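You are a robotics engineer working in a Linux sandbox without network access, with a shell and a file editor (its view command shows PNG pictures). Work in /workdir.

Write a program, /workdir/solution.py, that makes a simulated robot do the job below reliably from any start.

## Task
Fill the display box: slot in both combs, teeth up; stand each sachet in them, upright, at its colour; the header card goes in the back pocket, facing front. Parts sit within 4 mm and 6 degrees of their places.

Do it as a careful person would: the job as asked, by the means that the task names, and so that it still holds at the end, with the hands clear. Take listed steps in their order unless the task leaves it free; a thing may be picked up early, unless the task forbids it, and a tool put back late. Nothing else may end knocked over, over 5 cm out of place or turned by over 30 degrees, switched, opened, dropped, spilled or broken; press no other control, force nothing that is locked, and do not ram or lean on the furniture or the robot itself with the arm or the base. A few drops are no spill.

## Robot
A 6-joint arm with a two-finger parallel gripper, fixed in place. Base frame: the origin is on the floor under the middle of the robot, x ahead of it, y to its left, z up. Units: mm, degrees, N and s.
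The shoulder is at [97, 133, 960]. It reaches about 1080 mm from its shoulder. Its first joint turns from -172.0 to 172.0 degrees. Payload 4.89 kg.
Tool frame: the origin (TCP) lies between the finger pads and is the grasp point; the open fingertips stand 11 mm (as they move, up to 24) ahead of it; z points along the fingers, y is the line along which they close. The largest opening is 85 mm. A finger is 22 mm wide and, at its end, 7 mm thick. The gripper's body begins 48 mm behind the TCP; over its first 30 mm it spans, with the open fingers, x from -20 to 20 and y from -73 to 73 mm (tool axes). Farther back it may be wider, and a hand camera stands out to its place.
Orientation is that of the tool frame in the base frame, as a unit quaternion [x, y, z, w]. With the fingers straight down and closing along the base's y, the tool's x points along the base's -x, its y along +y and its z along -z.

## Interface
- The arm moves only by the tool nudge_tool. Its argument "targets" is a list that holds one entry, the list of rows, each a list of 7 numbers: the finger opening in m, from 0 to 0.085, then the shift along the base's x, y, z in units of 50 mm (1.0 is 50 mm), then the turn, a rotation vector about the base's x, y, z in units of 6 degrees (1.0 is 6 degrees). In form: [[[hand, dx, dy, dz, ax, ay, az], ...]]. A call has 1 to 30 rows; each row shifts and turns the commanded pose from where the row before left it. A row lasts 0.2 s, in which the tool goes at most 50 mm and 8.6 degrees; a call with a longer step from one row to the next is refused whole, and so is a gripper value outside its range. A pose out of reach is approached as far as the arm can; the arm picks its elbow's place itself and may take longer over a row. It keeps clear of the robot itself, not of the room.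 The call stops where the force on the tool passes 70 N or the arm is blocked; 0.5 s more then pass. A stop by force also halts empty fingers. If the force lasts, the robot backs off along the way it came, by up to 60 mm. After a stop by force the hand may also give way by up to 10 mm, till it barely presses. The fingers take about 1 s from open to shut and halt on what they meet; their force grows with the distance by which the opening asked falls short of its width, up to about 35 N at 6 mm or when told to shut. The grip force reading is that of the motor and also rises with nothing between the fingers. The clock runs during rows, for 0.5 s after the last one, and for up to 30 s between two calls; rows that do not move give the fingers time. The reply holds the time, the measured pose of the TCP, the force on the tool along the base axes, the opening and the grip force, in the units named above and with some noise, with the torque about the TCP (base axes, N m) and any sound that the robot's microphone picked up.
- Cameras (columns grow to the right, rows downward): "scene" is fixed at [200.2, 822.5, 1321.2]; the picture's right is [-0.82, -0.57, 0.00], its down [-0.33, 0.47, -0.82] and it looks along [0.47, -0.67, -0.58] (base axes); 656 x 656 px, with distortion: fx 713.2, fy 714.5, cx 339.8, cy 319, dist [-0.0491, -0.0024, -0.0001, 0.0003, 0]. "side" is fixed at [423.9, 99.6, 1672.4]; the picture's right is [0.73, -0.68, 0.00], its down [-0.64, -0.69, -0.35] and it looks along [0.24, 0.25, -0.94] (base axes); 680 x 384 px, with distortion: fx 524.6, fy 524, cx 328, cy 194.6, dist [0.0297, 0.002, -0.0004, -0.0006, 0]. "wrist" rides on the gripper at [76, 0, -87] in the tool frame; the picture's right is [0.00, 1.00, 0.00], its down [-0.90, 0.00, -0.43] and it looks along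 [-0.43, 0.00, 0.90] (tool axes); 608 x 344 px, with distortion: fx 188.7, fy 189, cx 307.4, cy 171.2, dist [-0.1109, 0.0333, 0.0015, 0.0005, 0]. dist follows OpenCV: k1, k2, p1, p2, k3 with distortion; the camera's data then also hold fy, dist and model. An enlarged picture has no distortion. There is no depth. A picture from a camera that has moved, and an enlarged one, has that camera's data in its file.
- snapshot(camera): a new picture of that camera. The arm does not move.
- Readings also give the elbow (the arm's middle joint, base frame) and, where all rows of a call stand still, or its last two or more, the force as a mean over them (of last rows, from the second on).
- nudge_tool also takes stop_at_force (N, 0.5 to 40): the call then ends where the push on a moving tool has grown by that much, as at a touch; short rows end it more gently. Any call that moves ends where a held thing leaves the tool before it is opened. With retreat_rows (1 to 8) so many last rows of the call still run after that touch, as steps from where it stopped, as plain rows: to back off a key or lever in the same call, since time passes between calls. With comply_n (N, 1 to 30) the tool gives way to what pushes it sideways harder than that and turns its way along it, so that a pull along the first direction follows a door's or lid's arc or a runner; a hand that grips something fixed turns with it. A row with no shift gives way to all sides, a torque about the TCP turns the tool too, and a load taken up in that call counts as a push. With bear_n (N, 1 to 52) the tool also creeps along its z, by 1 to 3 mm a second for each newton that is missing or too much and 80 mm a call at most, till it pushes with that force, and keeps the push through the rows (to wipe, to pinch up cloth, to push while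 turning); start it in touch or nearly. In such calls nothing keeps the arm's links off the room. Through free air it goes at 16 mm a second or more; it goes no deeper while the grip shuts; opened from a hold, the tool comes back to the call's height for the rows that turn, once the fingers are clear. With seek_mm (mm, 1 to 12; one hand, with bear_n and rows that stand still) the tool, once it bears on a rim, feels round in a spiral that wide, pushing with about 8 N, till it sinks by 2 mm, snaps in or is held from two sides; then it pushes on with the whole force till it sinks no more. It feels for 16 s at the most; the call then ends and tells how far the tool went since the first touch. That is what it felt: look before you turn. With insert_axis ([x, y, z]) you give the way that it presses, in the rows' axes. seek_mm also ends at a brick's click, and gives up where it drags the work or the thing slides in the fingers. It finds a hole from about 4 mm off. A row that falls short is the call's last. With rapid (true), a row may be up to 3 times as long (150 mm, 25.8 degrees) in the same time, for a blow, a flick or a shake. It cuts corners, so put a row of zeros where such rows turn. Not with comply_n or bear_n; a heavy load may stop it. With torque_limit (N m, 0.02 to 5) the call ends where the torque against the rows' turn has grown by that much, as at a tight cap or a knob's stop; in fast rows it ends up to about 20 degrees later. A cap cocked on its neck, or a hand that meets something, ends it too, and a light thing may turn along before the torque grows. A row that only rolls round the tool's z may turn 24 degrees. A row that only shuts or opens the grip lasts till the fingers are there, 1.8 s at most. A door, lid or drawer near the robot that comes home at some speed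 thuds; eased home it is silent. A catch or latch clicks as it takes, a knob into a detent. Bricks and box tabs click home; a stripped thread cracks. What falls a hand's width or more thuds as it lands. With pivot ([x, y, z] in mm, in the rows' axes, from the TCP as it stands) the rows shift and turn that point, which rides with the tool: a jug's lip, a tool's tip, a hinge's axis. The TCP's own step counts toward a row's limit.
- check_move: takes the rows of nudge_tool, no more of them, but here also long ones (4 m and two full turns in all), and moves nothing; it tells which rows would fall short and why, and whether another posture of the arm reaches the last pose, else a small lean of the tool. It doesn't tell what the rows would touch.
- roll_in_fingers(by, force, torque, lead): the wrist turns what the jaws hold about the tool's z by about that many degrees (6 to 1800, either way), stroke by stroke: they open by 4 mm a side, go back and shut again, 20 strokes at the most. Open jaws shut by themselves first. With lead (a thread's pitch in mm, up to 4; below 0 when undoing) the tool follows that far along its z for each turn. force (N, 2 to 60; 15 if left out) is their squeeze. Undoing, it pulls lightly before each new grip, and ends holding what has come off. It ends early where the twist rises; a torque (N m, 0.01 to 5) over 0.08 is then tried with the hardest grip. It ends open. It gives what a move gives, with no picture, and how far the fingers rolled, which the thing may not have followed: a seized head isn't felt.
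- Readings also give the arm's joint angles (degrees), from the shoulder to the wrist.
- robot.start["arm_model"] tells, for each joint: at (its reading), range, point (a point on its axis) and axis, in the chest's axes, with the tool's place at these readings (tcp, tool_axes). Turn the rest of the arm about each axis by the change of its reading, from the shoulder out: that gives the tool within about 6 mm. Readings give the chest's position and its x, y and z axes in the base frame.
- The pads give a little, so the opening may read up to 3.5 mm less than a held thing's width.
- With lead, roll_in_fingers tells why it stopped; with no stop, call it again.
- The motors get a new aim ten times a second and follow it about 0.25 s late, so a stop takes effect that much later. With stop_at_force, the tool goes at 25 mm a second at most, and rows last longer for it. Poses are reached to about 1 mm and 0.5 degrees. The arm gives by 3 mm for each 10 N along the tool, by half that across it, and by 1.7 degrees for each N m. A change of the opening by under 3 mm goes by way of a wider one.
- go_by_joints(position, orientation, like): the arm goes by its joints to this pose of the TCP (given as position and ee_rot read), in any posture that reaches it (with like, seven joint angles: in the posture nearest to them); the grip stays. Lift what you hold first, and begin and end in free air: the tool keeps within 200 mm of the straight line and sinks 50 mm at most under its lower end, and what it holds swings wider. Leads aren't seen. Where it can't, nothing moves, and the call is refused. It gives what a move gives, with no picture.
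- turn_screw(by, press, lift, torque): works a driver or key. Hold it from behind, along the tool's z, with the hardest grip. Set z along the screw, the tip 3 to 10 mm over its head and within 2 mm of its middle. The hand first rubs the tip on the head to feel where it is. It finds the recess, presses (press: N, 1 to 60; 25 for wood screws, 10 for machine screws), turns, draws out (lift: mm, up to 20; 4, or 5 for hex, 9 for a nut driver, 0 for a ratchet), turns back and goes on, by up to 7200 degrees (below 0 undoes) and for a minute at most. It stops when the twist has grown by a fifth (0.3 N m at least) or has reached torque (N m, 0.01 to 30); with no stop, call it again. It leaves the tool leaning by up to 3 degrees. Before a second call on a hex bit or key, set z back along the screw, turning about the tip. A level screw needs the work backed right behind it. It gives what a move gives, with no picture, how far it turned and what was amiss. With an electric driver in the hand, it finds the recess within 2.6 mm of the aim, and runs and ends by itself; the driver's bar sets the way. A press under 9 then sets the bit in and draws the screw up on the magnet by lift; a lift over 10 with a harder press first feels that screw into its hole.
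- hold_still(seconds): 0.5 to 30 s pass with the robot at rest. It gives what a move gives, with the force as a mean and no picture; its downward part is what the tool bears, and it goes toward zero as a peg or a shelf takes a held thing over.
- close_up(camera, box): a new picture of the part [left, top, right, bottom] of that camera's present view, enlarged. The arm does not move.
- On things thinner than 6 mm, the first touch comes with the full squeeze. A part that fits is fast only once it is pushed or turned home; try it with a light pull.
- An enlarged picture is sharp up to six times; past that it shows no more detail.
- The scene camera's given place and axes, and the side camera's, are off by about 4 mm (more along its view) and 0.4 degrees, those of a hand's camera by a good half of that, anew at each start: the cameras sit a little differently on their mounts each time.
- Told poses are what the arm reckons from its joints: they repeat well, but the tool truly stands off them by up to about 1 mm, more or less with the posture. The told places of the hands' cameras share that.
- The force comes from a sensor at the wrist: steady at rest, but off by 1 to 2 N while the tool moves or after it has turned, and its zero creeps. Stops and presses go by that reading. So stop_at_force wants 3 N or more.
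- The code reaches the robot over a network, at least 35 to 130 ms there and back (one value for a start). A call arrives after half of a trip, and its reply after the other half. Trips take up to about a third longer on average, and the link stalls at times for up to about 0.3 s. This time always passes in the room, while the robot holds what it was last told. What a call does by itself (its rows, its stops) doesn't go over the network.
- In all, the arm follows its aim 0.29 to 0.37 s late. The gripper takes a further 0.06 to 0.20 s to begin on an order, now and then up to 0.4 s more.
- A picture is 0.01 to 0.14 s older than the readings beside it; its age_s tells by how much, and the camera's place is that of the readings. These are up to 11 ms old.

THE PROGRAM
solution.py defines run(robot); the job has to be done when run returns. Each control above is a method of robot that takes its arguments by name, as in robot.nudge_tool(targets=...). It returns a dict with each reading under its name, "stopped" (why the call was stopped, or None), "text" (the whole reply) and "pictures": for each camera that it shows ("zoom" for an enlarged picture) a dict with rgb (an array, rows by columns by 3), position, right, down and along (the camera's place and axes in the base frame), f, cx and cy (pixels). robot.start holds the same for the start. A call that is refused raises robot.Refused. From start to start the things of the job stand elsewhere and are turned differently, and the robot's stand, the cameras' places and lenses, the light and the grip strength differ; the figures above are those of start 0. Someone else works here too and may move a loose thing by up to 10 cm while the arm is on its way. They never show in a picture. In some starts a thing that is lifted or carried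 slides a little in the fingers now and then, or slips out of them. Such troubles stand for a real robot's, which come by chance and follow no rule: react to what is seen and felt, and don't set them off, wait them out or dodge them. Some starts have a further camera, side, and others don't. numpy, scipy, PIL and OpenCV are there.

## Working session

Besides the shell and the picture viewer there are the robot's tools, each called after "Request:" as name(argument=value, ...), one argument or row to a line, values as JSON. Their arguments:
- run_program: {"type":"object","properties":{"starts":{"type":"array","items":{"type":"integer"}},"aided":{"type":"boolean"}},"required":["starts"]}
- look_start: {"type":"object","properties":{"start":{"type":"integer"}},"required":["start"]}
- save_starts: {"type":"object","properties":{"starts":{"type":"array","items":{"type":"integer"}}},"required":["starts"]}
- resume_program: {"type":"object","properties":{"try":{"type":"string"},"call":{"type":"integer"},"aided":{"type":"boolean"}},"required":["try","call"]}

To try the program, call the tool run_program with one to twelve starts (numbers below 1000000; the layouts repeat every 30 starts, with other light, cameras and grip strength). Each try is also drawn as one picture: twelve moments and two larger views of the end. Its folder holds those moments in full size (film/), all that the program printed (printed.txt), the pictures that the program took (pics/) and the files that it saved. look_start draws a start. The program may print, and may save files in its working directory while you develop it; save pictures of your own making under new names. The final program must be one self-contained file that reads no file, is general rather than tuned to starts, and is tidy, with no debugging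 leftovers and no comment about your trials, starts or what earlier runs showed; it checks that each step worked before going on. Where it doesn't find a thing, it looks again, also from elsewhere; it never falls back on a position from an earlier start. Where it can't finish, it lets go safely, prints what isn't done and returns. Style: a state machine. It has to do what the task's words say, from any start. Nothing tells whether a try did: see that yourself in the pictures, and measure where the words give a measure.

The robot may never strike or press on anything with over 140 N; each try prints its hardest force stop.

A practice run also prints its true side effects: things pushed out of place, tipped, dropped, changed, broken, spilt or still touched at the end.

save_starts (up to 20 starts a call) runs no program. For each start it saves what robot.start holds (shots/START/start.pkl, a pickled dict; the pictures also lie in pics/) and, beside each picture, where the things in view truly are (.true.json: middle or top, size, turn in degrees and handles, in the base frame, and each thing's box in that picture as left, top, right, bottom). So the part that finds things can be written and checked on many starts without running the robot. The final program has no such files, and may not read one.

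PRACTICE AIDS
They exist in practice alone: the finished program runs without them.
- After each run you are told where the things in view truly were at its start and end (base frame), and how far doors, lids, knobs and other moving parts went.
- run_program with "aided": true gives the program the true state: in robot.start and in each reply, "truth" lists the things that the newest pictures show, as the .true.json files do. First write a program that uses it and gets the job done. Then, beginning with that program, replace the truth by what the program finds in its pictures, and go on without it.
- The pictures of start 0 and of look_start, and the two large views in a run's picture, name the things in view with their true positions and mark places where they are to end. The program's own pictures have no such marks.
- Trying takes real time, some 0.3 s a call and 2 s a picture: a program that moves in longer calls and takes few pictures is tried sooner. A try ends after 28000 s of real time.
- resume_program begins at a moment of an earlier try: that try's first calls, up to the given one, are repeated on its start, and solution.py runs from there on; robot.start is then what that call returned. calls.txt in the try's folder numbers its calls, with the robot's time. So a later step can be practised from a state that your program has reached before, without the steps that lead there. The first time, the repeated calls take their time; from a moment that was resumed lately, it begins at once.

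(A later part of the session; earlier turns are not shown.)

View /workdir/pics/a.jpg

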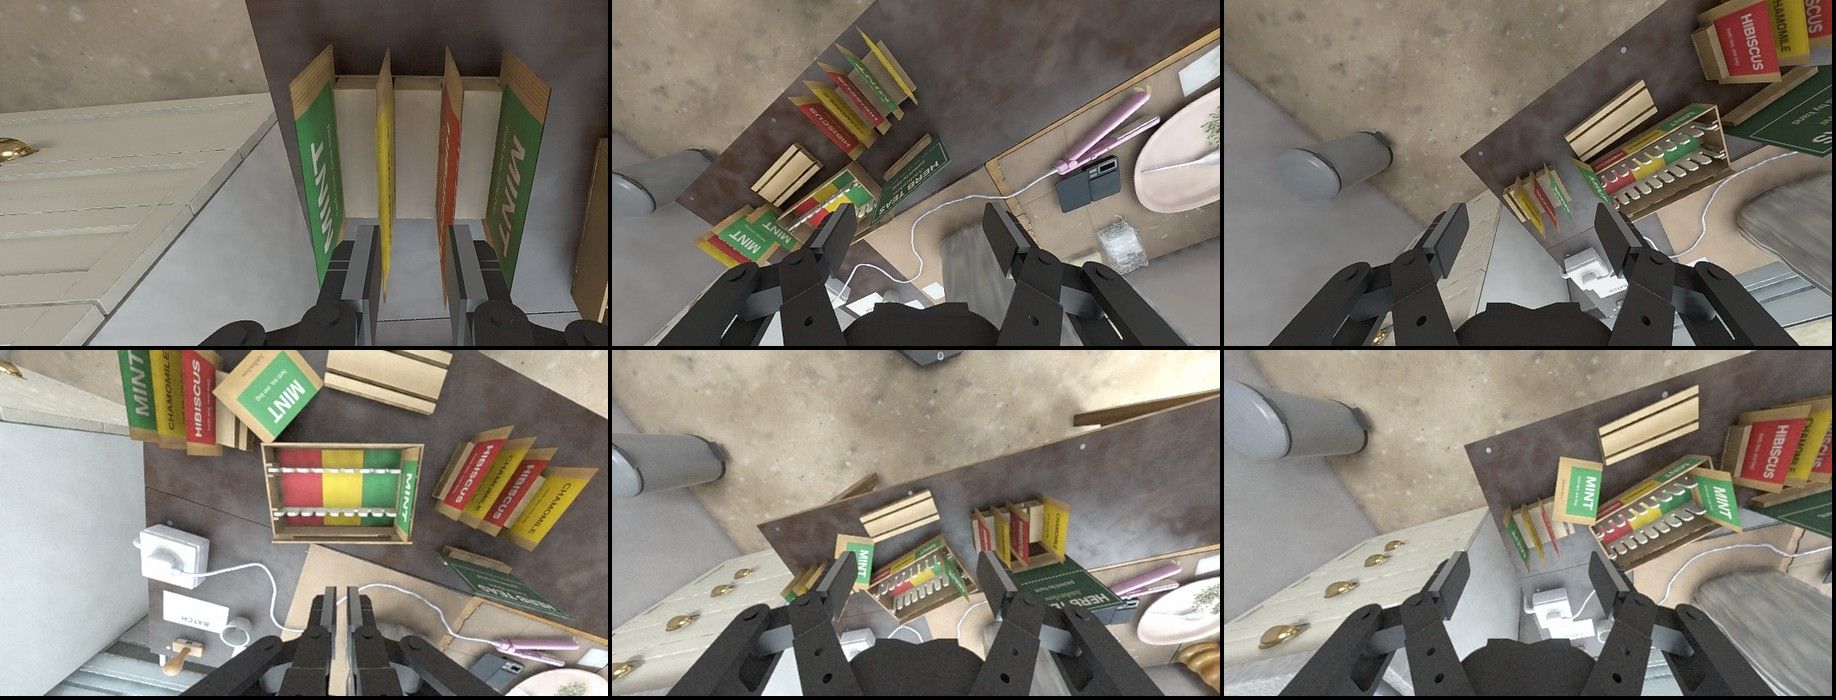

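```bash
cd /workdir/dev; wc -l p*_*.py; cat p1_geometry.py p2_shapes.py
```

```text
   68 p1_geometry.py
  184 p2_shapes.py
  213 p3_fit.py
  198 p4_find.py
  146 p5_arm.py
  153 p6_plan.py
  480 p7_job.py
 1442 total
"""Fill the display box with its two combs, the sachets and the header card.

Things are found by colour, then measured by fitting their known shapes to the edges in the
hand camera's pictures. Lengths are in mm and angles in degrees; poses are 4 x 4 matrices.
"""
import itertools
from collections import Counter
from dataclasses import dataclass
from functools import cached_property

import cv2
import numpy as np
from scipy.ndimage import gaussian_filter1d, maximum_filter1d
from scipy.optimize import least_squares
from scipy.spatial.transform import Rotation

# ---------------------------------------------------------------- poses

X, Y, Z = np.eye(3)


def pose(x=0.0, y=0.0, z=0.0, rx=0.0, ry=0.0, rz=0.0):
    """A shift and a turn given as a rotation vector."""
    matrix = np.eye(4)
    matrix[:3, :3] = cv2.Rodrigues(np.radians([rx, ry, rz]))[0]
    matrix[:3, 3] = x, y, z
    return matrix


def twist(matrix):
    """The six numbers from which pose() makes this matrix."""
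    return np.r_[matrix[:3, 3], Rotation.from_matrix(matrix[:3, :3]).as_rotvec(degrees=True)]


def inverse(matrix):
    return np.linalg.inv(matrix)


def transform(matrix, points):
    return np.asarray(points, float) @ matrix[:3, :3].T + matrix[:3, 3]


def shifted(matrix, shift):
    """The pose moved by a vector of the base frame."""
    return pose(*shift) @ matrix


def turned(matrix, pivot, turn):
    """The pose turned about a point by a rotation vector, both of the base frame."""
    return pose(*pivot, *turn) @ pose(*-pivot) @ matrix


def heading(matrix):
    return np.degrees(np.arctan2(matrix[1, 0], matrix[0, 0]))


def wrapped(angle, period=360.0):
    return (angle + period / 2) % period - period / 2


def norm(vector):
    return float(np.linalg.norm(vector))


def grid(xs, ys, zs):
    return np.stack(np.meshgrid(xs, ys, zs, indexing="ij"), axis=-1).reshape(-1, 3).astype(float)


# ---------------------------------------------------------------- shapes of the things
# Each shape has its origin in the middle of its foot, x along its long side and z up.
# The box's y points to its back; the card's print faces -y.

BOX_HALF_X, BOX_HALF_Y, WALL, RIM, BACK_RIM, FLOOR = 107.0, 67.0, 3.0, 45.0, 57.0, 4.0
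INNER_Y = (-64.0, 56.0)
MIDDLE_Y = sum(INNER_Y) / 2
GUIDES_Y = (MIDDLE_Y + 30.0, MIDDLE_Y - 30.0)
POCKET_Y = 61.5
STRIPE, STRIPE_HALF_Y = 63.5, 56.8
PITCH, SLOT, SPINE, SLOTS = 21.4, 6.4, 12.0, 9
COMB_SIZE = (207.0, 4.0, 42.0)
SACHET_SIZE = (115.0, 5.0, 80.0)
CARD_SIZE = (150.0, 3.0, 135.0)
LABEL_HALF = 43.0
RACK_FLOOR, RACK_TOP = 4.0, 28.0
COLOURS = ("green", "yellow", "red")


class Shape:
    """A hull to keep clear of, blocks that hide, and points on the edges that show in a picture."""

    def __init__(self, size, play=0.0):
        self.size = np.array(size, float)
        self.play = play            # how far it may lean out of its believed place
        self.hull = np.array([[self.size * (-0.5, -0.5, 0), self.size * (0.5, 0.5, 1)]])
        self.blocks = np.zeros((0, 2, 3))
        self.points, self.tangents, self.lighter = (np.zeros((0, 3)) for _ in range(3))

    def add_block(self, xs, ys, zs):
        block = np.sort(np.array([xs, ys, zs], float), axis=1).T
        self.blocks = np.concatenate([self.blocks, block[None]])

    def add_edge(self, start, end, lighter=(0, 0, 0), spacing=5.0):
        """lighter points along the face on the edge's lighter side, where that is known."""
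        start, end = np.array(start, float), np.array(end, float)
        count = max(1, round(norm(end - start) / spacing))
        steps = (np.arange(count)[:, None] + 0.5) / count
        self.points = np.r_[self.points, start + steps * (end - start)]
        self.tangents = np.r_[self.tangents, np.tile((end - start) / norm(end - start), (count, 1))]
        self.lighter = np.r_[self.lighter, np.tile(lighter, (count, 1))]

    def add_top(self, xs, ys, z, spacing=5.0):
        """The outline of a light face that looks up."""
        (x0, x1), (y0, y1) = sorted(xs), sorted(ys)
        self.add_edge((x0, y0, z), (x1, y0, z), Y, spacing)
        self.add_edge((x0, y1, z), (x1, y1, z), -Y, spacing)
        self.add_edge((x0, y0, z), (x0, y1, z), X, spacing)
        self.add_edge((x1, y0, z), (x1, y1, z), -X, spacing)

    def skin(self, spacing=10.0):
        """Points on the faces of the blocks."""
        clouds = []
        for low, high in self.blocks:
            points = grid(*(np.linspace(a, b, int((b - a) / spacing) + 2) for a, b in zip(low, high)))
            clouds.append(points[np.any((points == low) | (points == high), axis=1)])
        return np.concatenate(clouds)


def box_shape():
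    shape = Shape((2 * BOX_HALF_X, 2 * BOX_HALF_Y, BACK_RIM))
    outer, inner, back = BOX_HALF_X, BOX_HALF_X - WALL, BOX_HALF_Y - WALL
    shape.add_block((-outer, outer), (-BOX_HALF_Y, INNER_Y[0]), (0, RIM))
    shape.add_block((-outer, outer), (INNER_Y[1], INNER_Y[1] + WALL), (0, RIM))
    shape.add_block((-outer, outer), (back, BOX_HALF_Y), (0, BACK_RIM))
    shape.hull = np.array([[(-outer, -BOX_HALF_Y, 0), (outer, back, RIM)], shape.blocks[-1]])
    shape.add_top((-outer, outer), (back, BOX_HALF_Y), BACK_RIM)
    shape.add_edge((-outer, -BOX_HALF_Y, RIM), (outer, -BOX_HALF_Y, RIM), Y)
    for side in (-1, 1):
        shape.add_block((side * inner, side * outer), (-BOX_HALF_Y, back), (0, RIM))
        shape.add_edge((side * outer, -BOX_HALF_Y, RIM), (side * outer, back, RIM), -side * X, 2.5)
        gaps = [INNER_Y[0], GUIDES_Y[1] - 9, GUIDES_Y[1] + 9, GUIDES_Y[0] - 9, GUIDES_Y[0] + 9, INNER_Y[1]]
        for y0, y1 in zip(gaps[::2], gaps[1::2]):
            shape.add_edge((side * inner, y0, RIM), (side * inner, y1, RIM), side * X, 2.5)
        for guide, way in itertools.product(GUIDES_Y, (-1, 1)):
            rib_x, rib_y = (side * (inner - 8), side * inner), guide + way * 8.5
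            shape.add_block(rib_x, (guide + way * 4.0, rib_y), (0, RIM))
            shape.add_edge((rib_x[0], rib_y, RIM), (rib_x[1], rib_y, RIM), -way * Y, 2.5)
        for x in (side * 0.5 * STRIPE, side * 1.5 * STRIPE):
            shape.add_edge((x, MIDDLE_Y - STRIPE_HALF_Y, FLOOR), (x, MIDDLE_Y + STRIPE_HALF_Y, FLOOR))
        y = MIDDLE_Y + side * STRIPE_HALF_Y
        shape.add_edge((-1.5 * STRIPE, y, FLOOR), (1.5 * STRIPE, y, FLOOR))
    return shape


def comb_shape():
    shape = Shape(COMB_SIZE)
    half_x, half_y, top = shape.size / (2, 2, 1)
    bevel_x, shoulder = 3.0, top - 5.0
    shape.add_block((-half_x, half_x), (-half_y, half_y), (0, SPINE))
    for middle in (np.arange(SLOTS + 1) - SLOTS / 2) * PITCH:
        x0, x1 = np.clip(middle + np.array([-1, 1]) * (PITCH - SLOT) / 2, -half_x, half_x)
        shape.add_block((x0, x1), (-half_y, half_y), (0, shoulder))
        shape.add_block((x0 + bevel_x, x1 - bevel_x), (-half_y, half_y), (0, top))
        shape.add_top((x0 + bevel_x, x1 - bevel_x), (-half_y, half_y), top, 2.5)
        for x, way in ((x0, 1), (x1, -1)):
            shape.add_edge((x, -half_y, shoulder), (x, half_y, shoulder), (way * bevel_x, 0, 5.0), 2.0)
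            for y in (-half_y, half_y):
                shape.add_edge((x, y, SPINE), (x, y, shoulder), spacing=12.0)
    for middle in (np.arange(SLOTS) - (SLOTS - 1) / 2) * PITCH:
        shape.add_top((middle - SLOT / 2, middle + SLOT / 2), (-half_y, half_y), SPINE, 4.0)
    return shape


def sachet_shape():
    shape = Shape(SACHET_SIZE, play=2.5)
    half_x, _, top = shape.size / (2, 2, 1)
    shape.add_block((1 - half_x, half_x - 1), (-0.2, 0.2), (1, top - 1))
    shape.add_block((-38, 38), (-2, 2), (10, top - 10))
    shape.add_edge((-half_x, 0, top), (half_x, 0, top), spacing=4.0)
    for side in (-1, 1):
        shape.add_edge((side * half_x, 0, RACK_TOP), (side * half_x, 0, top), spacing=4.0)
        for y in (-1.0, 1.0):
            shape.add_edge((side * LABEL_HALF, y, RACK_TOP), (side * LABEL_HALF, y, top), spacing=4.0)
    return shape


def card_shape():
    shape = Shape(CARD_SIZE)
    half_x, half_y, top = shape.size / (2, 2, 1)
    shape.add_block((-half_x, half_x), (-half_y, half_y), (0, top))
    for y in (-half_y, half_y):
        shape.add_edge((-half_x, y, top), (half_x, y, top), spacing=4.0)
        for x in (-half_x, half_x):
            shape.add_edge((x, y, RACK_TOP), (x, y, top), spacing=4.0)
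    return shape


def hand_shape(opening):
    """The gripper in the tool frame: its body, then each finger from the tip back."""
    shape = Shape((40, 146, 100))
    half, rise = opening / 2, 13.0 * (opening / 85.0) ** 2.5
    shape.add_block((-20, 20), (-73, 73), (-100, -48))
    for side in (-1, 1):
        shape.add_block((-11, 11), (side * half, side * (half + 7.5)), (-14 - rise, 24 - rise))
        shape.add_block((-11, 11), (side * half, side * (half + 14)), (-14 - rise, 18 - rise))
        shape.add_block((-18, 18), (side * 0.8 * half, side * (half + 30)), (-35 - rise, -13 - rise))
        shape.add_block((-20, 20), (side * 0.4 * half, side * (0.6 * half + 46)), (-55 - rise, -30 - rise))
    return shape


def wrist_shape():
    """What stands behind the fingers: knuckles, body, camera and the arm's last link."""
    shape = Shape((150, 146, 290))
    shape.add_block((-14, 14), (-33, 33), (-24, -17))
    shape.add_block((-14, 14), (-52, 52), (-40, -26))
    shape.add_block((-20, 20), (-73, 73), (-78, -42))
    shape.add_block((-45, 45), (-45, 45), (-290, -78))
    shape.add_block((-57, 100), (-20, 20), (-115, -75))
    return shape


BOX, COMB, SACHET, CARD = box_shape(), comb_shape(), sachet_shape(), card_shape()


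class Body:
    """A thing and where it is believed to be. It rides along with its holder, if it has one."""

    def __init__(self, name, shape, local, colour=None, holder=None):
        self.name, self.shape, self.colour = name, shape, colour
        self.holder, self.local = holder, local

    @property
    def pose(self):
        return self.local if self.holder is None else self.holder.pose @ self.local

    @pose.setter
    def pose(self, matrix):
        self.local = matrix if self.holder is None else inverse(self.holder.pose) @ matrix

    def attach(self, holder):
        matrix, self.holder = self.pose, holder
        self.pose = matrix

    def corners(self):
        half_x, half_y, height = self.shape.size / (2, 2, 1)
        return transform(self.pose, grid((-half_x, half_x), (-half_y, half_y), (0, height)))

    def distance(self, points):
        """From the nearest of the points to the thing's hull."""
        local = transform(inverse(self.pose), points)
        return min(np.linalg.norm(local - np.clip(local, low, high), axis=1).min() for low, high in self.shape.hull)
```

```bash
cd /workdir/dev; cat p3_fit.py p4_find.py
```

```text
# ---------------------------------------------------------------- measuring in pictures

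def lens_matrix(picture):
    return np.array([[picture["f"], 0, picture["cx"]], [0, picture["fy"], picture["cy"]], [0, 0, 1]], float)


class View:
    """An undistorted picture. mount is the camera's six-number offset from its told pose."""

    def __init__(self, picture, mount=None, hand=None):
        self.rgb = np.asarray(picture["rgb"], np.float32)
        self.f, self.centre = picture["f"], np.array([picture["cx"], picture["cy"]])
        if "dist" in picture:
            self.rgb = cv2.undistort(self.rgb, lens_matrix(picture), np.array(picture["dist"], float), None,
                                     lens_matrix(dict(picture, fy=self.f)))
        axes = np.array([picture["right"], picture["down"], picture["along"]], float).T
        self.told = pose(*picture["position"])
        self.told[:3, :3] = Rotation.from_matrix(axes).as_matrix()
        self.mount = np.zeros(6) if mount is None else mount
        self.hand = hand

    @property
    def pose(self):
        return self.told @ pose(*self.mount)

    def project(self, points, camera=None):
        local = transform(inverse(self.pose if camera is None else camera), points)
        return self.centre + self.f * local[..., :2] / np.maximum(local[..., 2:], 1.0)

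    def shows(self, points, bodies, own=None, border=3):
        """Which points of the body own lie in the picture, hidden neither by a body nor by the hand."""
        pixels = self.project(points)
        seen = np.all((pixels >= border) & (pixels < np.array(self.rgb.shape[1::-1]) - border), axis=1)
        for body in [*bodies, *([self.hand] if self.hand else [])]:
            back = inverse(body.pose)
            starts = transform(back, points[seen])[:, None]
            rays = transform(back, self.pose[:3, 3]) - starts
            rays[rays == 0] = 1e-9
            margin = (0.0 if body is own else body.shape.play) - 0.1
            low = (body.shape.blocks[:, 0] - margin - starts) / rays
            high = (body.shape.blocks[:, 1] + margin - starts) / rays
            enter, leave = np.minimum(low, high).max(axis=2), np.maximum(low, high).min(axis=2)
            seen[seen] = ~np.any((np.maximum(enter, 0.002) < leave) & (enter < 0.9), axis=1)
        return seen

    def sample(self, image, pixels):
        pixels = np.asarray(pixels, np.float32)
        return cv2.remap(image, pixels[..., 0], pixels[..., 1], cv2.INTER_LINEAR, borderMode=cv2.BORDER_REPLICATE)

    @cached_property
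    def colours(self):
        return colour_maps(self.rgb)

    @cached_property
    def uncovered(self):
        """One where the picture shows the room, zero on the hand and on the border."""
        height, width = self.rgb.shape[:2]
        pixels = grid(np.linspace(0, width - 1, 80), np.linspace(0, height - 1, 60), 0)
        rays = np.c_[(pixels[:, :2] - self.centre) / self.f, np.ones(len(pixels))]
        seen = self.shows(transform(self.pose, 300 * rays), []).reshape(80, 60).T
        return cv2.resize(seen.astype(np.float32), (width, height), interpolation=cv2.INTER_NEAREST)


class Trace:
    """The visible edge points of a body in one view, and the contrast across each."""

    STEP = 0.5

    def __init__(self, view, body, others):
        self.view = view
        points = transform(body.pose, body.shape.points)
        tangents, lighter = body.shape.tangents @ body.pose[:3, :3].T, body.shape.lighter @ body.pose[:3, :3].T
        pixels = view.project(points)
        along = view.project(points + tangents) - pixels
        length = np.linalg.norm(along, axis=1)
        scale = view.f / np.linalg.norm(points - view.pose[:3, 3], axis=1)
        self.seen = view.shows(points, {body, *others}, body) & (length > 0.15 * scale)
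        self.points, self.pixels = points[self.seen], pixels[self.seen]
        self.along = along[self.seen] / length[self.seen, None]
        self.across = self.along[:, ::-1] * (1, -1)
        towards = view.project(self.points + 0.1 * lighter[self.seen]) - self.pixels
        self.polarity = np.sign(np.round(np.sum(towards * self.across, axis=1), 3))

    def scan(self, reach):
        """Measure the contrast up to reach pixels to either side of each point."""
        self.half = int(np.ceil(reach / self.STEP)) + 2
        offsets = np.arange(-self.half - 6, self.half + 7) * self.STEP
        line = self.pixels[:, None] + offsets[:, None] * self.across[:, None]
        profile = np.mean([self.view.sample(self.view.rgb, line + k * self.along[:, None])
                           for k in (-2, -1, 0, 1, 2)], axis=0)
        slope = gaussian_filter1d(profile, 0.7 / self.STEP, axis=1, order=1)[:, 6:-6] / self.STEP
        level = gaussian_filter1d(profile.mean(axis=2), 2 / self.STEP, axis=1)[:, 6:-6]
        self.slope = np.linalg.norm(slope, axis=2)
        contrast = self.slope / (level + 25)
        wrong_way = self.polarity[:, None] * slope.sum(axis=2) < 0
        self.strength = np.where(wrong_way, 0.3, 1.0) * contrast ** 2 / (contrast ** 2 + 0.07 ** 2)
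        self.peaks = np.zeros(self.slope.shape, bool)
        self.peaks[:, 1:-1] = (self.slope[:, 1:-1] >= self.slope[:, :-2]) & (self.slope[:, 1:-1] > self.slope[:, 2:])

    def nearest_edges(self, reach):
        """The offset in pixels and the strength of the best edge near each point."""
        self.scan(reach)
        offsets = np.arange(-self.half, self.half + 1) * self.STEP
        merit = self.peaks * self.strength * np.exp(-0.5 * (offsets / (0.7 * reach)) ** 2)
        rows, best = np.arange(len(merit)), np.clip(merit.argmax(axis=1), 1, 2 * self.half - 1)
        before, peak, after = (self.slope[rows, best + k] for k in (-1, 0, 1))
        fraction = np.clip(0.5 * (before - after) / np.minimum(before - 2 * peak + after, -1e-6), -0.5, 0.5)
        return offsets[best] + fraction * self.STEP, (self.peaks * self.strength)[rows, best]

    def sensitivity(self, frame):
        """Pixels across each edge for a unit of each of the six motions of a frame."""
        arms = self.points - frame[:3, 3]
        motions = [*frame[:3, :3].T, *(np.radians(np.cross(axis, arms)) for axis in frame[:3, :3].T)]
        return np.stack([np.sum((self.view.project(self.points + 0.1 * motion) - self.pixels) * self.across, axis=1)
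                         for motion in motions], axis=1) / 0.1


def traces_of(body, views, others):
    traces = [Trace(view, body, others) for view in views]
    return [trace for trace in traces if len(trace.points) >= 4]


def search_edges(body, views, others, spans, frame):
    """Try the motions of the frame within spans on a grid; move the body by the best one."""
    traces = traces_of(body, views, others)
    if not traces:
        return
    spans = np.array(spans, float)
    gains = np.concatenate([trace.sensitivity(frame) for trace in traces])
    sweep = spans * np.sqrt(np.mean(gains ** 2, axis=0))
    step = 0.6
    while np.prod(2 * np.ceil(sweep / step) + 1) * len(gains) > 1.5e7:
        step *= 1.15
    axes = [np.linspace(-span, span, 2 * int(np.ceil(pixels / step)) + 1) for span, pixels in zip(spans, sweep)]
    motions = np.stack(np.meshgrid(*axes, indexing="ij"), axis=-1).reshape(-1, 6).astype(np.float32)
    for trace in traces:
        trace.scan(min(150.0, (np.abs(gains) @ spans).max()) + 2)
    ridges = np.concatenate([trace.peaks * trace.strength for trace in traces])
    ridges = maximum_filter1d(ridges, 1 + 2 * int(step / Trace.STEP), axis=1)
    ridges = gaussian_filter1d(ridges, max(0.6, 0.5 * step) / Trace.STEP, axis=1).astype(np.float32)
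    half = traces[0].half
    score = np.zeros(len(motions), np.float32)
    for ridge, gain in zip(ridges, (gains / Trace.STEP).astype(np.float32)):
        score += ridge.take((motions @ gain + (half + 0.5)).astype(np.int32), mode="clip")
    score *= 1 - 0.02 * np.sum((motions / np.maximum(spans, 1e-6)) ** 2, axis=1)
    body.pose = frame @ pose(*motions[score.argmax()]) @ inverse(frame) @ body.pose


def fit_edges(body, views, others, searches, spread):
    """Move the body onto its edges; return the share of them that agree, along the axis where it is least.

    searches lists the spans of coarse searches, and spread how far each of the six motions
    is expected to go. Both are in the body's axes, about the middle of its top.
    """
    offset = pose(z=body.shape.size[2])
    start = body.pose @ offset
    for spans in searches:
        search_edges(body, views, others, spans, body.pose @ offset)
    stiffness = 1 / np.maximum(spread, 1e-3) ** 2
    for reach in (2.5, 2.0, 1.5, 1.5):
        traces = traces_of(body, views, others)
        if not traces:
            return 0.0
        frame = body.pose @ offset
        gains = np.concatenate([trace.sensitivity(frame) for trace in traces])
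        offsets, strengths = np.concatenate([trace.nearest_edges(reach) for trace in traces], axis=1)
        gone, motion = twist(inverse(start) @ frame), np.zeros(6)
        for _ in range(5):
            weights = strengths / (1 + ((offsets - gains @ motion) / (0.35 * reach)) ** 2)
            weighted = gains.T * weights
            motion = np.linalg.solve(weighted @ gains + np.diag(stiffness), weighted @ offsets - stiffness * gone)
        body.pose = frame @ pose(*motion) @ inverse(offset)
    agree = (np.abs(offsets - gains @ motion) < 1.0) & (strengths > 0.35)
    votes = gains[:, :3] ** 2 / np.sum(gains[:, :3] ** 2, axis=1, keepdims=True)
    return float(np.min((agree @ votes + 4 * agree.mean()) / (votes.sum(axis=0) + 4)))


def calibrate(box, views, least):
    """Find the hand camera's offset, and the box's pose, from views of the box, at least so many of which must fit."""
    mount = views[0].mount
    matches = []
    for view in views:
        seen = Body(box.name, BOX, box.pose, box.colour)
        if fit_edges(seen, [view], [], [(16, 16, 0, 0, 0, 2.5), (2, 2, 7, 0, 0, 0)], (9, 9, 5, 0.6, 0.6, 3)) < 0.6:
            continue
        trace = Trace(view, seen, [])
        offsets, strengths = trace.nearest_edges(1.5)
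        matches.append((view, transform(inverse(seen.pose), trace.points), trace.across,
                        trace.pixels + offsets[:, None] * trace.across, np.sqrt(strengths)))
    if len(matches) < least:
        return False
    start = box.pose
    spread = np.r_[2.5, 2.5, 2.5, 0.25, 0.25, 0.25, 20, 20, 10, 5, np.tile([0.3, 0.3, 0.3, 0.05, 0.05, 0.05], len(matches))]

    def box_pose(values):
        return start @ pose(*values[6:9], 0, 0, values[9])

    def misfits(values):
        parts = [values / spread]
        for (view, points, across, pixels, weights), play in zip(matches, values[10:].reshape(-1, 6)):
            camera = view.told @ pose(*values[:6]) @ pose(*play)
            off = np.sum((view.project(transform(box_pose(values), points), camera) - pixels) * across, axis=1)
            parts.append(weights * np.sign(off) * np.sqrt(2 * np.hypot(1, off / 0.5) - 2) * 0.5)
        return np.concatenate(parts)

    values = least_squares(misfits, np.zeros(len(spread)), x_scale=spread, diff_step=1e-4).x
    if np.abs(values / spread).max() > 5:
        return False
    mount[:] = values[:6]
    box.pose = box_pose(values)
    return True


# ---------------------------------------------------------------- finding by colour
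# A pattern lists (colour, weight, points): where a thing shows that colour, and, with a
# weight below zero, where round it the colour has to end.

SURE_FIT = 0.8


def ramp(values, zero, one):
    return np.clip((values - zero) / (one - zero), 0, 1)


def colour_maps(rgb):
    """How well each pixel fits each of the colours that the things have."""
    hue, saturation, value = cv2.split(cv2.cvtColor(cv2.GaussianBlur(rgb, (0, 0), 0.8) / 255, cv2.COLOR_RGB2HSV))
    hue = wrapped(hue - 60) + 60
    maps = {
        "green": ramp(hue, 60, 85) * ramp(hue, 190, 170) * ramp(saturation, 0.12, 0.25),
        "yellow": ramp(hue, 35, 42) * ramp(hue, 80, 66) * ramp(saturation * hue / 60, 0.3, 0.5),
        "red": ramp(hue, -30, -15) * ramp(hue, 20, 10) * ramp(saturation, 0.42, 0.58),
        "white": ramp(saturation, 0.28, 0.15) * ramp(value, 0.4, 0.7),
    }
    maps["print"] = np.maximum.reduce([maps[colour] for colour in COLOURS])
    return maps


def box_pattern(stripes):
    ys = MIDDLE_Y + np.linspace(-1, 1, 5) * (STRIPE_HALF_Y - 7)
    xs = np.linspace(-1, 1, 3) * (STRIPE / 2 - 6)
    pattern = [(colour, 1 / 3, grid(k * STRIPE + xs, ys, FLOOR)) for k, colour in enumerate(stripes, -1)]
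    ring = np.r_[grid(np.array([-1, 1]) * (1.5 * STRIPE + 7), ys, FLOOR),
                 grid(np.linspace(-80, 80, 6), MIDDLE_Y + np.array([-1, 1]) * (STRIPE_HALF_Y + 8), FLOOR)]
    return pattern + [("print", -0.7, ring)]


def comb_pattern():
    teeth, top = (np.arange(SLOTS + 1) - SLOTS / 2) * PITCH, COMB_SIZE[2]
    beyond = grid(np.array([-1, 1]) * (teeth[-1] + PITCH), 0, top)
    return [("white", 1.0, grid(teeth, 0, top)), ("white", -0.8, grid(teeth, (-11, 11), top)),
            ("white", -0.2, grid(teeth[1:] - PITCH / 2, 0, top)), ("white", -0.2, beyond)]


def sheet_pattern(colour, half_length, top, depths):
    """An upright sheet whose colour reaches its upper edge, and is bare of print at two depths under it."""
    xs = np.linspace(-1, 1, 7) * (half_length - depths[0])
    upper, lower = top - np.array(depths)
    beyond = grid(np.array([-1, 1]) * (half_length + 6), 0, (upper, lower))
    return [(colour, 0.65, grid(xs, 0, upper)), (colour, 0.35, grid(xs, 0, lower)),
            (colour, -0.6, grid(xs, 0, top + 9)), (colour, -0.4, beyond)]


def pattern_of(body):
    if body.shape is BOX:
        return box_pattern(body.colour)
    if body.shape is COMB:
        return comb_pattern()
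    if body.shape is CARD:
        return sheet_pattern("green", CARD_SIZE[0] / 2, CARD_SIZE[2], (12, 48))
    return sheet_pattern(body.colour, LABEL_HALF, SACHET_SIZE[2], (6, 36))


def colour_at(views, colour, points):
    """The mean over the views of a colour at an array of points; zero where no view shows one."""
    total, count = np.zeros((2, *points.shape[:-1]), np.float32)
    for view in views:
        pixels = view.project(points)
        valid = view.sample(view.uncovered, pixels)
        total += valid * view.sample(view.colours[colour], pixels)
        count += valid
    return total / np.maximum(count, 1.0)


def candidates(pattern, views, centre, radius, yaws, cell=2.0, count=1):
    """The best (score, pose) of a pattern that stands level with the centre, within radius of it."""
    half = int(radius / cell)
    margin = int(max(np.linalg.norm(points[:, :2], axis=1).max() for _, _, points in pattern) / cell) + 2
    steps = np.arange(-half - margin, half + margin + 1) * cell
    plane = (grid(steps, steps, 0) + centre).reshape(len(steps), len(steps), 3)
    layers = {(colour, z): None for colour, _, points in pattern for z in points[:, 2]}
    layers = {(colour, z): colour_at(views, colour, plane + z * Z) for colour, z in layers}
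    size = 2 * half + 1
    best, best_yaw = np.full((2, size, size), -1.0, np.float32)
    for yaw in yaws:
        score = np.zeros((size, size), np.float32)
        for colour, weight, points in pattern:
            cells = np.round(transform(pose(rz=yaw), points)[:, :2] / cell).astype(int) + margin
            score += weight / len(points) * sum(layers[colour, z][i:i + size, j:j + size]
                                                for (i, j), z in zip(cells, points[:, 2]))
        best_yaw[score > best] = yaw
        best = np.maximum(best, score)
    peaks = np.argwhere((best == cv2.dilate(best, np.ones((9, 9)))) & (best > 0.1))
    peaks = sorted(peaks, key=lambda peak: -best[tuple(peak)])[:count]
    return [(float(best[i, j]), pose(*plane[i + margin, j + margin], 0, 0, best_yaw[i, j])) for i, j in peaks]


def colour_match(body, views, others):
    """The share of the body's visible coloured points that show their colour."""
    matches = []
    for view, (colour, weight, points) in itertools.product(views, pattern_of(body)):
        points = transform(body.pose, points)
        points = points[view.shows(points, [other for other in others if other is not body])]
        if weight > 0 and len(points):
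            matches.extend(view.sample(view.colours[colour], view.project(points)[None])[0])
    return float(np.mean(matches)) if matches else 0.0


def measure(body, views, others, slack=4.0):
    """Refit a body that stands within slack of where it is believed; return how well it fits, zero if it is not there."""
    believed = body.pose
    turn = np.degrees(slack / (body.shape.size[0] / 2))
    search = (slack, slack, 0, 0, 0, turn)
    if body.shape is BOX:
        agreement = fit_edges(body, views, others, [search], np.array([slack, slack, 1, 0, 0, turn]) / 8)
        there = agreement > 0.62
    elif body.shape is COMB:
        agreement = fit_edges(body, views, others, [search], (slack, slack, 1.0, 0.7, 0.2, turn))
        there = agreement > 0.5
    else:
        searches = [(slack, slack + 4, 0, 5, 0, turn), (1.5, 1.5, 1.5, 3, 0, 0.8)]
        agreement = fit_edges(body, views, others, searches, (slack, slack + 4, 1.0, 3.0, 0.2, turn))
        there = agreement > 0.4 and colour_match(body, views, others) > 0.2
    if not there:
        body.pose = believed
    return agreement * there


def locate(part, views, others):
    """Measure a part from where it is believed and, unless that is a sure fit, from spots round there."""
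    believed, fits = part.pose, []
    for shift in ((0, 0), *itertools.product((-6, 6), (-8, 0, 8))):
        part.pose = believed @ pose(*shift)
        fits.append((measure(part, views, others, 5.0), part.pose))
        if fits[-1][0] > SURE_FIT:
            break
    agreement, best = max(fits, key=lambda fit: fit[0])
    part.pose = best if agreement else believed
    return agreement


def stripe_orders():
    return [COLOURS[k:] + COLOURS[:k] for k in range(len(COLOURS))]


def box_candidates(views, centre, radius, heights, cell, count=1):
    """Boxes whose floor stripes would explain the views, the likeliest first."""
    found = [(score, Body("display box", BOX, matrix, stripes))
             for stripes, height in itertools.product(stripe_orders(), heights)
             for score, matrix in candidates(box_pattern(stripes), views, np.r_[centre[:2], height], radius,
                                             np.arange(0, 360, 1.25 * cell), cell, count)]
    return [box for score, box in sorted(found, key=lambda entry: -entry[0]) if score > 0.45]


def face_box(box, views):
    """The box fitted to its edges, either way round, or None if neither way fits."""
    about_stripes = pose(0, MIDDLE_Y, 0, rz=180) @ pose(0, -MIDDLE_Y, 0)
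    options = [box, Body(box.name, BOX, box.pose @ about_stripes, box.colour[::-1])]
    searches = [(8, 8, 0, 0, 0, 4), (3, 3, 14, 0, 0, 0), (3, 3, 2, 0, 0, 1)]
    agreements = [np.mean([fit_edges(option, [view], [], searches, (8, 8, 10, 0, 0, 4)) for view in views])
                  for option in options]
    return options[np.argmax(agreements)] if max(agreements) > 0.5 else None


def face_card(card, views, others):
    """Turn the card's frame so that its print faces -y; return whether a face was seen well enough."""
    lettering = grid(np.linspace(-55, 55, 56), 0, np.linspace(0.45, 0.9, 25) * CARD_SIZE[2])
    points, vote = transform(card.pose, lettering), 0.0
    for view in views:
        eye = transform(inverse(card.pose), view.pose[:3, 3]) - lettering.mean(axis=0)
        seen = view.shows(points, [other for other in others if other is not card])
        if abs(eye[1]) > 0.25 * norm(eye) and seen.mean() > 0.7:
            shade = np.log(view.sample(view.rgb, view.project(points).reshape(56, 25, 2)).mean(axis=2) + 10)
            detail = (shade - cv2.GaussianBlur(shade, (0, 0), 3)).ravel()[seen].std()
            vote += -eye[1] / norm(eye) * np.clip(np.log(detail / 0.09), -1, 1)
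    if vote < 0:
        card.pose = card.pose @ pose(rz=180)
    return abs(vote) > 0.1


def overlaps(part, others):
    length, _, height = part.shape.size
    points = transform(part.pose, grid(np.linspace(-0.4, 0.4, 15) * length, 0, (RACK_TOP, height - 10)))
    return any(body.distance(points) < 6 for body in others)


def find_standing(shape, colour, wanted, views, centre, radius, others):
    """Up to so many parts of one sort that stand in racks and are not among the others, the surest first."""
    name = {COMB: "comb", CARD: "header card"}.get(shape, f"{colour} sachet")
    pattern, fitted = pattern_of(Body(name, shape, None, colour)), {}
    for score, matrix in candidates(pattern, views, centre, radius, np.arange(0, 180, 3), count=wanted + 6):
        part = Body(name, shape, matrix, colour)
        if score > 0.3 and not overlaps(part, others):
            agreement = measure(part, views, [*others, *fitted], 14.0 if shape is CARD else 8.0)
            if agreement > 0.5 and (shape is not CARD or face_card(part, views, others)):
                fitted[part] = agreement + colour_match(part, views, others)
    found = []
    for part in sorted(fitted, key=fitted.get, reverse=True):
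        if not overlaps(part, [*others, *found]):
            found.append(part)
    return found[:wanted]
```

```bash
cd /workdir/dev; cat p5_arm.py p6_plan.py
```

```text
# ---------------------------------------------------------------- the arm

SHOULDER, WRIST_LENGTH, WRIST_OFFSET, WRIST_LINK = np.array([60.0, 0.0, 960.0]), 242.0, 133.0, 100.0
MAX_STRETCH, MAX_ROLL = 806.0, 165.0
FINGERTIP = 24.0
DOWN = pose(ry=180)
WRIST_SKIN = wrist_shape().skin(12.0)


class Mishap(Exception):
    """A step did not go as planned."""


def pointing(yaw, pitch=0.0):
    """Fingers down, the camera looking along yaw; pitch swings the fingers that way too."""
    return pose(rz=yaw) @ pose(ry=-pitch) @ DOWN


def bearing(point):
    return np.degrees(np.arctan2(point[1] - SHOULDER[1], point[0] - SHOULDER[0]))


def posture(tool):
    """How far upper arm and forearm stretch for this pose, and the first and last joint's angles."""
    wrist = tool[:3, 3] - WRIST_LENGTH * tool[:3, 2] - SHOULDER
    first = np.arctan2(wrist[1], wrist[0]) - np.arcsin(min(1.0, WRIST_OFFSET / norm(wrist[:2])))
    side = np.array([-np.sin(first), np.cos(first), 0.0])
    link = np.cross(tool[:3, 2], side)
    link /= norm(link)
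    last = np.arctan2(link @ tool[:3, 1], -link @ tool[:3, 0])
    return norm(wrist - WRIST_OFFSET * side - WRIST_LINK * link), np.degrees(first), np.degrees(last)


def tilt_and_yaw(tool):
    """The tool's tilt from fingers down, as a rotation vector, and its yaw as the last joint counts it."""
    axis = np.cross(-Z, tool[:3, 2])
    tilt = np.degrees(np.arccos(np.clip(-tool[2, 2], -1, 1))) * axis / max(norm(axis), 1e-9)
    _, first, last = posture(tool)
    return np.r_[tilt[:2], first - last + wrapped(heading(pose(0, 0, 0, *-tilt) @ tool @ DOWN) - first + last)]


def between(start, end, step):
    """Poses on the way from start to end, at most step mm and 7 degrees apart."""
    first, last = (np.r_[tool[:3, 3], tilt_and_yaw(tool)] for tool in (start, end))
    count = int(max(norm((last - first)[:3]) / step, norm((last - first)[3:]) / 7.0)) + 1
    return [pose(*values[:5]) @ pointing(values[5]) for values in np.linspace(first, last, count + 1)[1:]]


def leaned(tool, pivot, limit, axis=None):
    """The pose, leaned towards the robot about a level axis just enough to be reached, or None."""
    across = pose(rz=bearing(pivot))[:3, 1]
    axis = -across if axis is None else -np.sign(axis @ across) * axis
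    for angle in np.arange(0, limit + 0.01, 0.5):
        candidate = turned(tool, pivot, angle * axis)
        stretch, _, last = posture(candidate)
        if stretch <= MAX_STRETCH:
            return candidate if abs(last) <= MAX_ROLL else None
    return None


class Arm:
    """Moves the tool to poses of the base frame, and takes pictures with the hand camera."""

    def __init__(self, robot):
        self.robot, self.reading = robot, robot.start
        self.lens = robot.start["pictures"]["wrist"]
        self.camera = inverse(self.pose) @ View(self.lens).told
        self.mount = np.zeros(6)
        self.opening = 85.0
        self.aim = self.pose        # the commanded pose, which the measured one scatters round

    @property
    def pose(self):
        matrix = pose(*self.reading["position"])
        matrix[:3, :3] = Rotation.from_quat(self.reading["ee_rot"]).as_matrix()
        return matrix

    @property
    def width(self):
        return self.reading["gripper_width"]

    def move(self, *targets, step=40.0, touch=None, rest=0):
        """Go through the poses. With touch (N), stop at a contact and return whether there was one."""
        poses = [self.aim]
        for target in targets:
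            poses += between(poses[-1], target, step)
        poses += poses[-1:] * rest
        rows = [[self.opening / 1000, *(b[:3, 3] - a[:3, 3]) / 50, *twist(b @ inverse(a))[3:] / 6]
                for a, b in zip(poses, poses[1:])]
        options = {"stop_at_force": touch} if touch else {}
        for first in range(0, len(rows), 30):
            self.reading = self.robot.nudge_tool(targets=[np.array(rows[first:first + 30]).tolist()], **options)
            self.aim, stopped = self.pose, self.reading["stopped"]
            if touch and stopped and "as much as was asked" in stopped:
                return True
            if stopped:
                raise Mishap(stopped)
        miss = twist(inverse(poses[-1]) @ self.pose)
        if norm(miss[:3]) > 6.0:
            raise Mishap("the arm fell short of its aim")
        if norm(miss[:3]) < 2.0:
            self.aim = poses[-1] @ pose(*0.25 * miss)
        return False

    def set_fingers(self, opening):
        self.opening = opening
        self.move(rest=3)

    def look(self, points, border=15.0):
        """An enlarged picture that just holds the points."""
        height, width = self.lens["rgb"].shape[:2]
        local = transform(inverse(self.pose @ self.camera), points)
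        rays = np.c_[np.clip(local[:, :2] / np.maximum(local[:, 2:], 10.0), -1.7, 1.7), np.ones(len(local))]
        pixels = cv2.projectPoints(rays, np.zeros(3), np.zeros(3), lens_matrix(self.lens),
                                   np.array(self.lens["dist"], float))[0][:, 0]
        low, high = np.clip([pixels.min(axis=0) - border, pixels.max(axis=0) + border], 0, (width, height))
        half = np.clip(np.max((high - low) / (width, height)), 0.3, 1.0) * np.array([width, height]) / 2
        middle = np.clip((low + high) / 2, half, (width, height) - half)
        reply = self.robot.close_up(camera="wrist", box=np.round(np.r_[middle - half, middle + half]).astype(int).tolist())
        return View(reply["pictures"]["zoom"], self.mount, Body("hand", hand_shape(self.width), self.pose))


def clearance(tools, points, bodies):
    """The least gap between the bodies and some points of the tool frame, over several poses."""
    cloud = np.concatenate([transform(tool, points) for tool in tools])
    cloud = cloud[cloud[:, 2] < max((body.corners()[:, 2].max() for body in bodies), default=0) + 30]
    return min((body.distance(cloud) for body in bodies if len(cloud)), default=30.0)


def route(start, goal, points, bodies):
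    """Waypoints from start to goal that lift the points of the tool frame clear over the bodies."""
    wanted = min(22.0, 0.8 * clearance([start, goal], points, bodies))
    reach = max(MAX_STRETCH, posture(start)[0]) + 5
    for height in max(start[2, 3], goal[2, 3]) + np.arange(0, 260, 15):
        over = [shifted(tool, (height - tool[2, 3]) * Z) for tool in (start, goal)]
        over = [tool if height - end[2, 3] < 1 else leaned(tool, tool[:3, 3] - 100 * Z, 30)
                for tool, end in zip(over, (start, goal))]
        if over[0] is None or over[1] is None:
            continue
        way = [start, *over, goal]
        tools = [tool for a, b in zip(way, way[1:]) for tool in between(a, b, 10.0)]
        if max(posture(tool)[0] for tool in tools) < reach and clearance(tools, points, bodies) >= wanted:
            return [b for a, b in zip(way, way[1:]) if not np.allclose(a, b)]
    raise Mishap("there is no free way for the hand")


# ---------------------------------------------------------------- how each part is handled

@dataclass(frozen=True)
class Kind:
    """How to handle a kind of part. Heights are those of its foot over the foot of the box."""
    width: float                # between the shut fingers
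    opening: float              # of the fingers as they come down round it
    release: float              # and as they leave it
    holds: tuple                # where along it the fingers may take it
    depth: float                # of the grasp point under its top
    max_pitch: float            # of the hand, within the part's plane
    side_step: float            # of the camera, to see its face
    lifted: float               # clear of its rack and its neighbours
    high: float                 # clear of all that is in the box before it
    hover: float                # just over the mouth of its slot
    mouth: float
    seat: float
    search: tuple               # the step aside after it has caught on the mouth
    tilt: float = 0.0           # within its plane, if it goes in by one corner
    sway: float = 0.0           # of that corner, to either side of its place
    max_lean: float = 0.0       # out of its plane, which its rack and its slot leave room for


KINDS = {
    COMB: Kind(width=4.0, opening=22.0, release=10.0, holds=tuple(PITCH * np.arange(-3, 4)), depth=-1.0,
               max_pitch=55, side_step=0.0, lifted=68.0, high=80.0, hover=60.0, mouth=RIM, seat=FLOOR,
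               search=(0.0, 1.2), tilt=4.0, sway=2.0),
    SACHET: Kind(width=5.0, opening=22.0, release=8.5, holds=(-15.0, 0.0, 15.0), depth=2.0,
                 max_pitch=35, side_step=45.0, lifted=104.0, high=118.0, hover=62.0, mouth=FLOOR + COMB_SIZE[2],
                 seat=FLOOR + SPINE, search=(2.0, 0.0)),
    CARD: Kind(width=3.0, opening=50.0, release=9.0, holds=(-55.0, -28.0, 0.0, 28.0, 55.0), depth=10.0,
               max_pitch=50, side_step=60.0, lifted=62.0, high=130.0, hover=82.0, mouth=RIM, seat=FLOOR,
               search=(0.0, 0.9), tilt=7.0, sway=3.5, max_lean=5.5),
}
POCKET_PLAY, AIR_LEAN, THROUGH, CORNER_DEPTH = 1.6, 12.0, 10.0, 7.0


@dataclass(eq=False)
class Place:
    """Where a part belongs, in the box's frame."""
    name: str
    shape: Shape
    local: np.ndarray
    colour: str = None

    def suits(self, part):
        return part.shape is self.shape and part.colour == self.colour

    def occupant(self, box):
        """A part that stands exactly in this place."""
        return Body(self.name, self.shape, self.local, self.colour, holder=box)


def places_in(box):
    places = [Place(f"{name} comb", COMB, pose(0, y, FLOOR)) for name, y in zip(("back", "front"), GUIDES_Y)]
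    for slot in range(SLOTS):
        colour = box.colour[slot * len(box.colour) // SLOTS]
        local = pose((slot - (SLOTS - 1) / 2) * PITCH, MIDDLE_Y, KINDS[SACHET].seat, rz=90)
        places.append(Place(f"{colour} sachet in slot {slot + 1}", SACHET, local, colour))
    return places + [Place("header card", CARD, pose(0, POCKET_Y, FLOOR))]


def misplacement(part, target):
    """The distance of the part's middle from its place, and the angle between them."""
    middle = pose(z=part.shape.size[2] / 2)
    error = twist(inverse(target @ middle) @ part.pose @ middle)
    return norm(error[:3]), norm(error[3:])


def upright(part):
    """The part's pose once the fingers have righted it in its slot."""
    foot = transform(part.pose, (0, 0, 12)) - 12 * Z
    return pose(*foot, rz=heading(part.pose))


def near_side(part):
    """The sign of the part's y that points to the robot."""
    return np.sign(part.pose[:3, 1] @ (SHOULDER - part.pose[:3, 3]))


def near_end(target):
    """The sign of the pose's x that points to the robot."""
    return np.sign(target[:3, 0] @ (SHOULDER - target[:3, 3]))


def holding(foot, height, grip, max_lean):
    """The tool pose that holds a part with its foot at a height over the pose foot, or None."""
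    raised = shifted(foot, height * Z)
    return leaned(raised @ grip, raised[:3, 3], max_lean, raised[:3, 0])


def lean_of(matrix):
    """How far a part leans out of the upright plane."""
    return abs(np.degrees(np.arcsin(matrix[2, 1])))


def picking(foot, grip, kind):
    """The tool poses over the part, at the grasp and with the part lifted, or None."""
    grasp = holding(foot, 0, grip, kind.max_lean)
    if grasp is None:
        return None
    over = shifted(grasp, (kind.depth + FINGERTIP + 16) * Z)
    tools = [leaned(over, over[:3, 3], 6), grasp, holding(foot, kind.lifted - RACK_FLOOR, grip, 2 * kind.max_lean)]
    return None if any(tool is None for tool in tools) else tools


def placing(target, grip, shape):
    """The tool poses with the part high over its place, hovering, through the mouth, and at its deepest.

    A comb or the card fits its slot closely from end to end. So it goes in by one corner, short of the
    slot's end, and slides to that end before the other corner comes down: three more poses after hovering.
    """
    def held(height, max_lean, motion=np.eye(4)):
        return holding(target, height - kind.seat, motion @ grip, max_lean)

    kind, end = KINDS[shape], near_end(target)
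    way, sway = [held(kind.hover, 0)], pose(end * kind.sway)
    if kind.tilt:
        corner = end * shape.size[0] / 2
        tilt = pose(corner, ry=end * kind.tilt) @ pose(-corner)
        way = [held(kind.hover, AIR_LEAN, inverse(sway) @ tilt)]
        way += [held(kind.mouth - CORNER_DEPTH, AIR_LEAN, motion) for motion in (inverse(sway) @ tilt, sway @ tilt, sway)]
    tools = [held(kind.high, AIR_LEAN), *way, held(kind.mouth - THROUGH, kind.max_lean, sway)]
    if any(tool is None for tool in tools):
        return None
    slope = np.tan(np.radians(lean_of(tools[-1] @ inverse(grip))))
    depth = min(kind.mouth - kind.seat, POCKET_PLAY / max(slope, 1e-3))
    return tools + [shifted(tools[-1], (THROUGH - depth) * Z)]


def choose_grip(part, target, bodies):
    """The tool's pose in the part's frame, and the turn of the target, that suit both ends best."""
    kind, foot = KINDS[part.shape], upright(part)
    pitches = np.arange(-kind.max_pitch, kind.max_pitch + 1, 5)
    turns = (0,) if part.shape is CARD else (0, 180)
    options = []
    for hold, pitch, side in itertools.product(kind.holds, pitches, (0, 180)):
        grip = pose(hold, 0, part.shape.size[2] - kind.depth) @ pointing(side, pitch)
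        pick = picking(foot, grip, kind)
        for turn in turns if pick else ():
            place = placing(target @ pose(rz=turn), grip, part.shape)
            if place:
                leans = sum(lean_of(tool @ inverse(grip)) for tool in (pick[1], place[-1]))
                strain = max(posture(tool)[0] for tool in pick + place) - (MAX_STRETCH - 15)
                rolls = [posture(tool)[2] for tool in (pick[1], place[-1])]
                swing = abs(rolls[0] - rolls[1]) + abs(rolls[0]) / 4
                cost = max(-pitch, 1.5 * pitch) / 10 + abs(hold) / 25 + 2 * leans + max(strain, 0) / 8 + swing / 60
                options.append((cost, grip, turn, pick + place))
    others = [body for body in bodies if body is not part]
    for _, grip, turn, tools in sorted(options, key=lambda option: option[0]):
        if clearance(tools, WRIST_SKIN, others) > 3.0:
            return grip, turn
    return None
```

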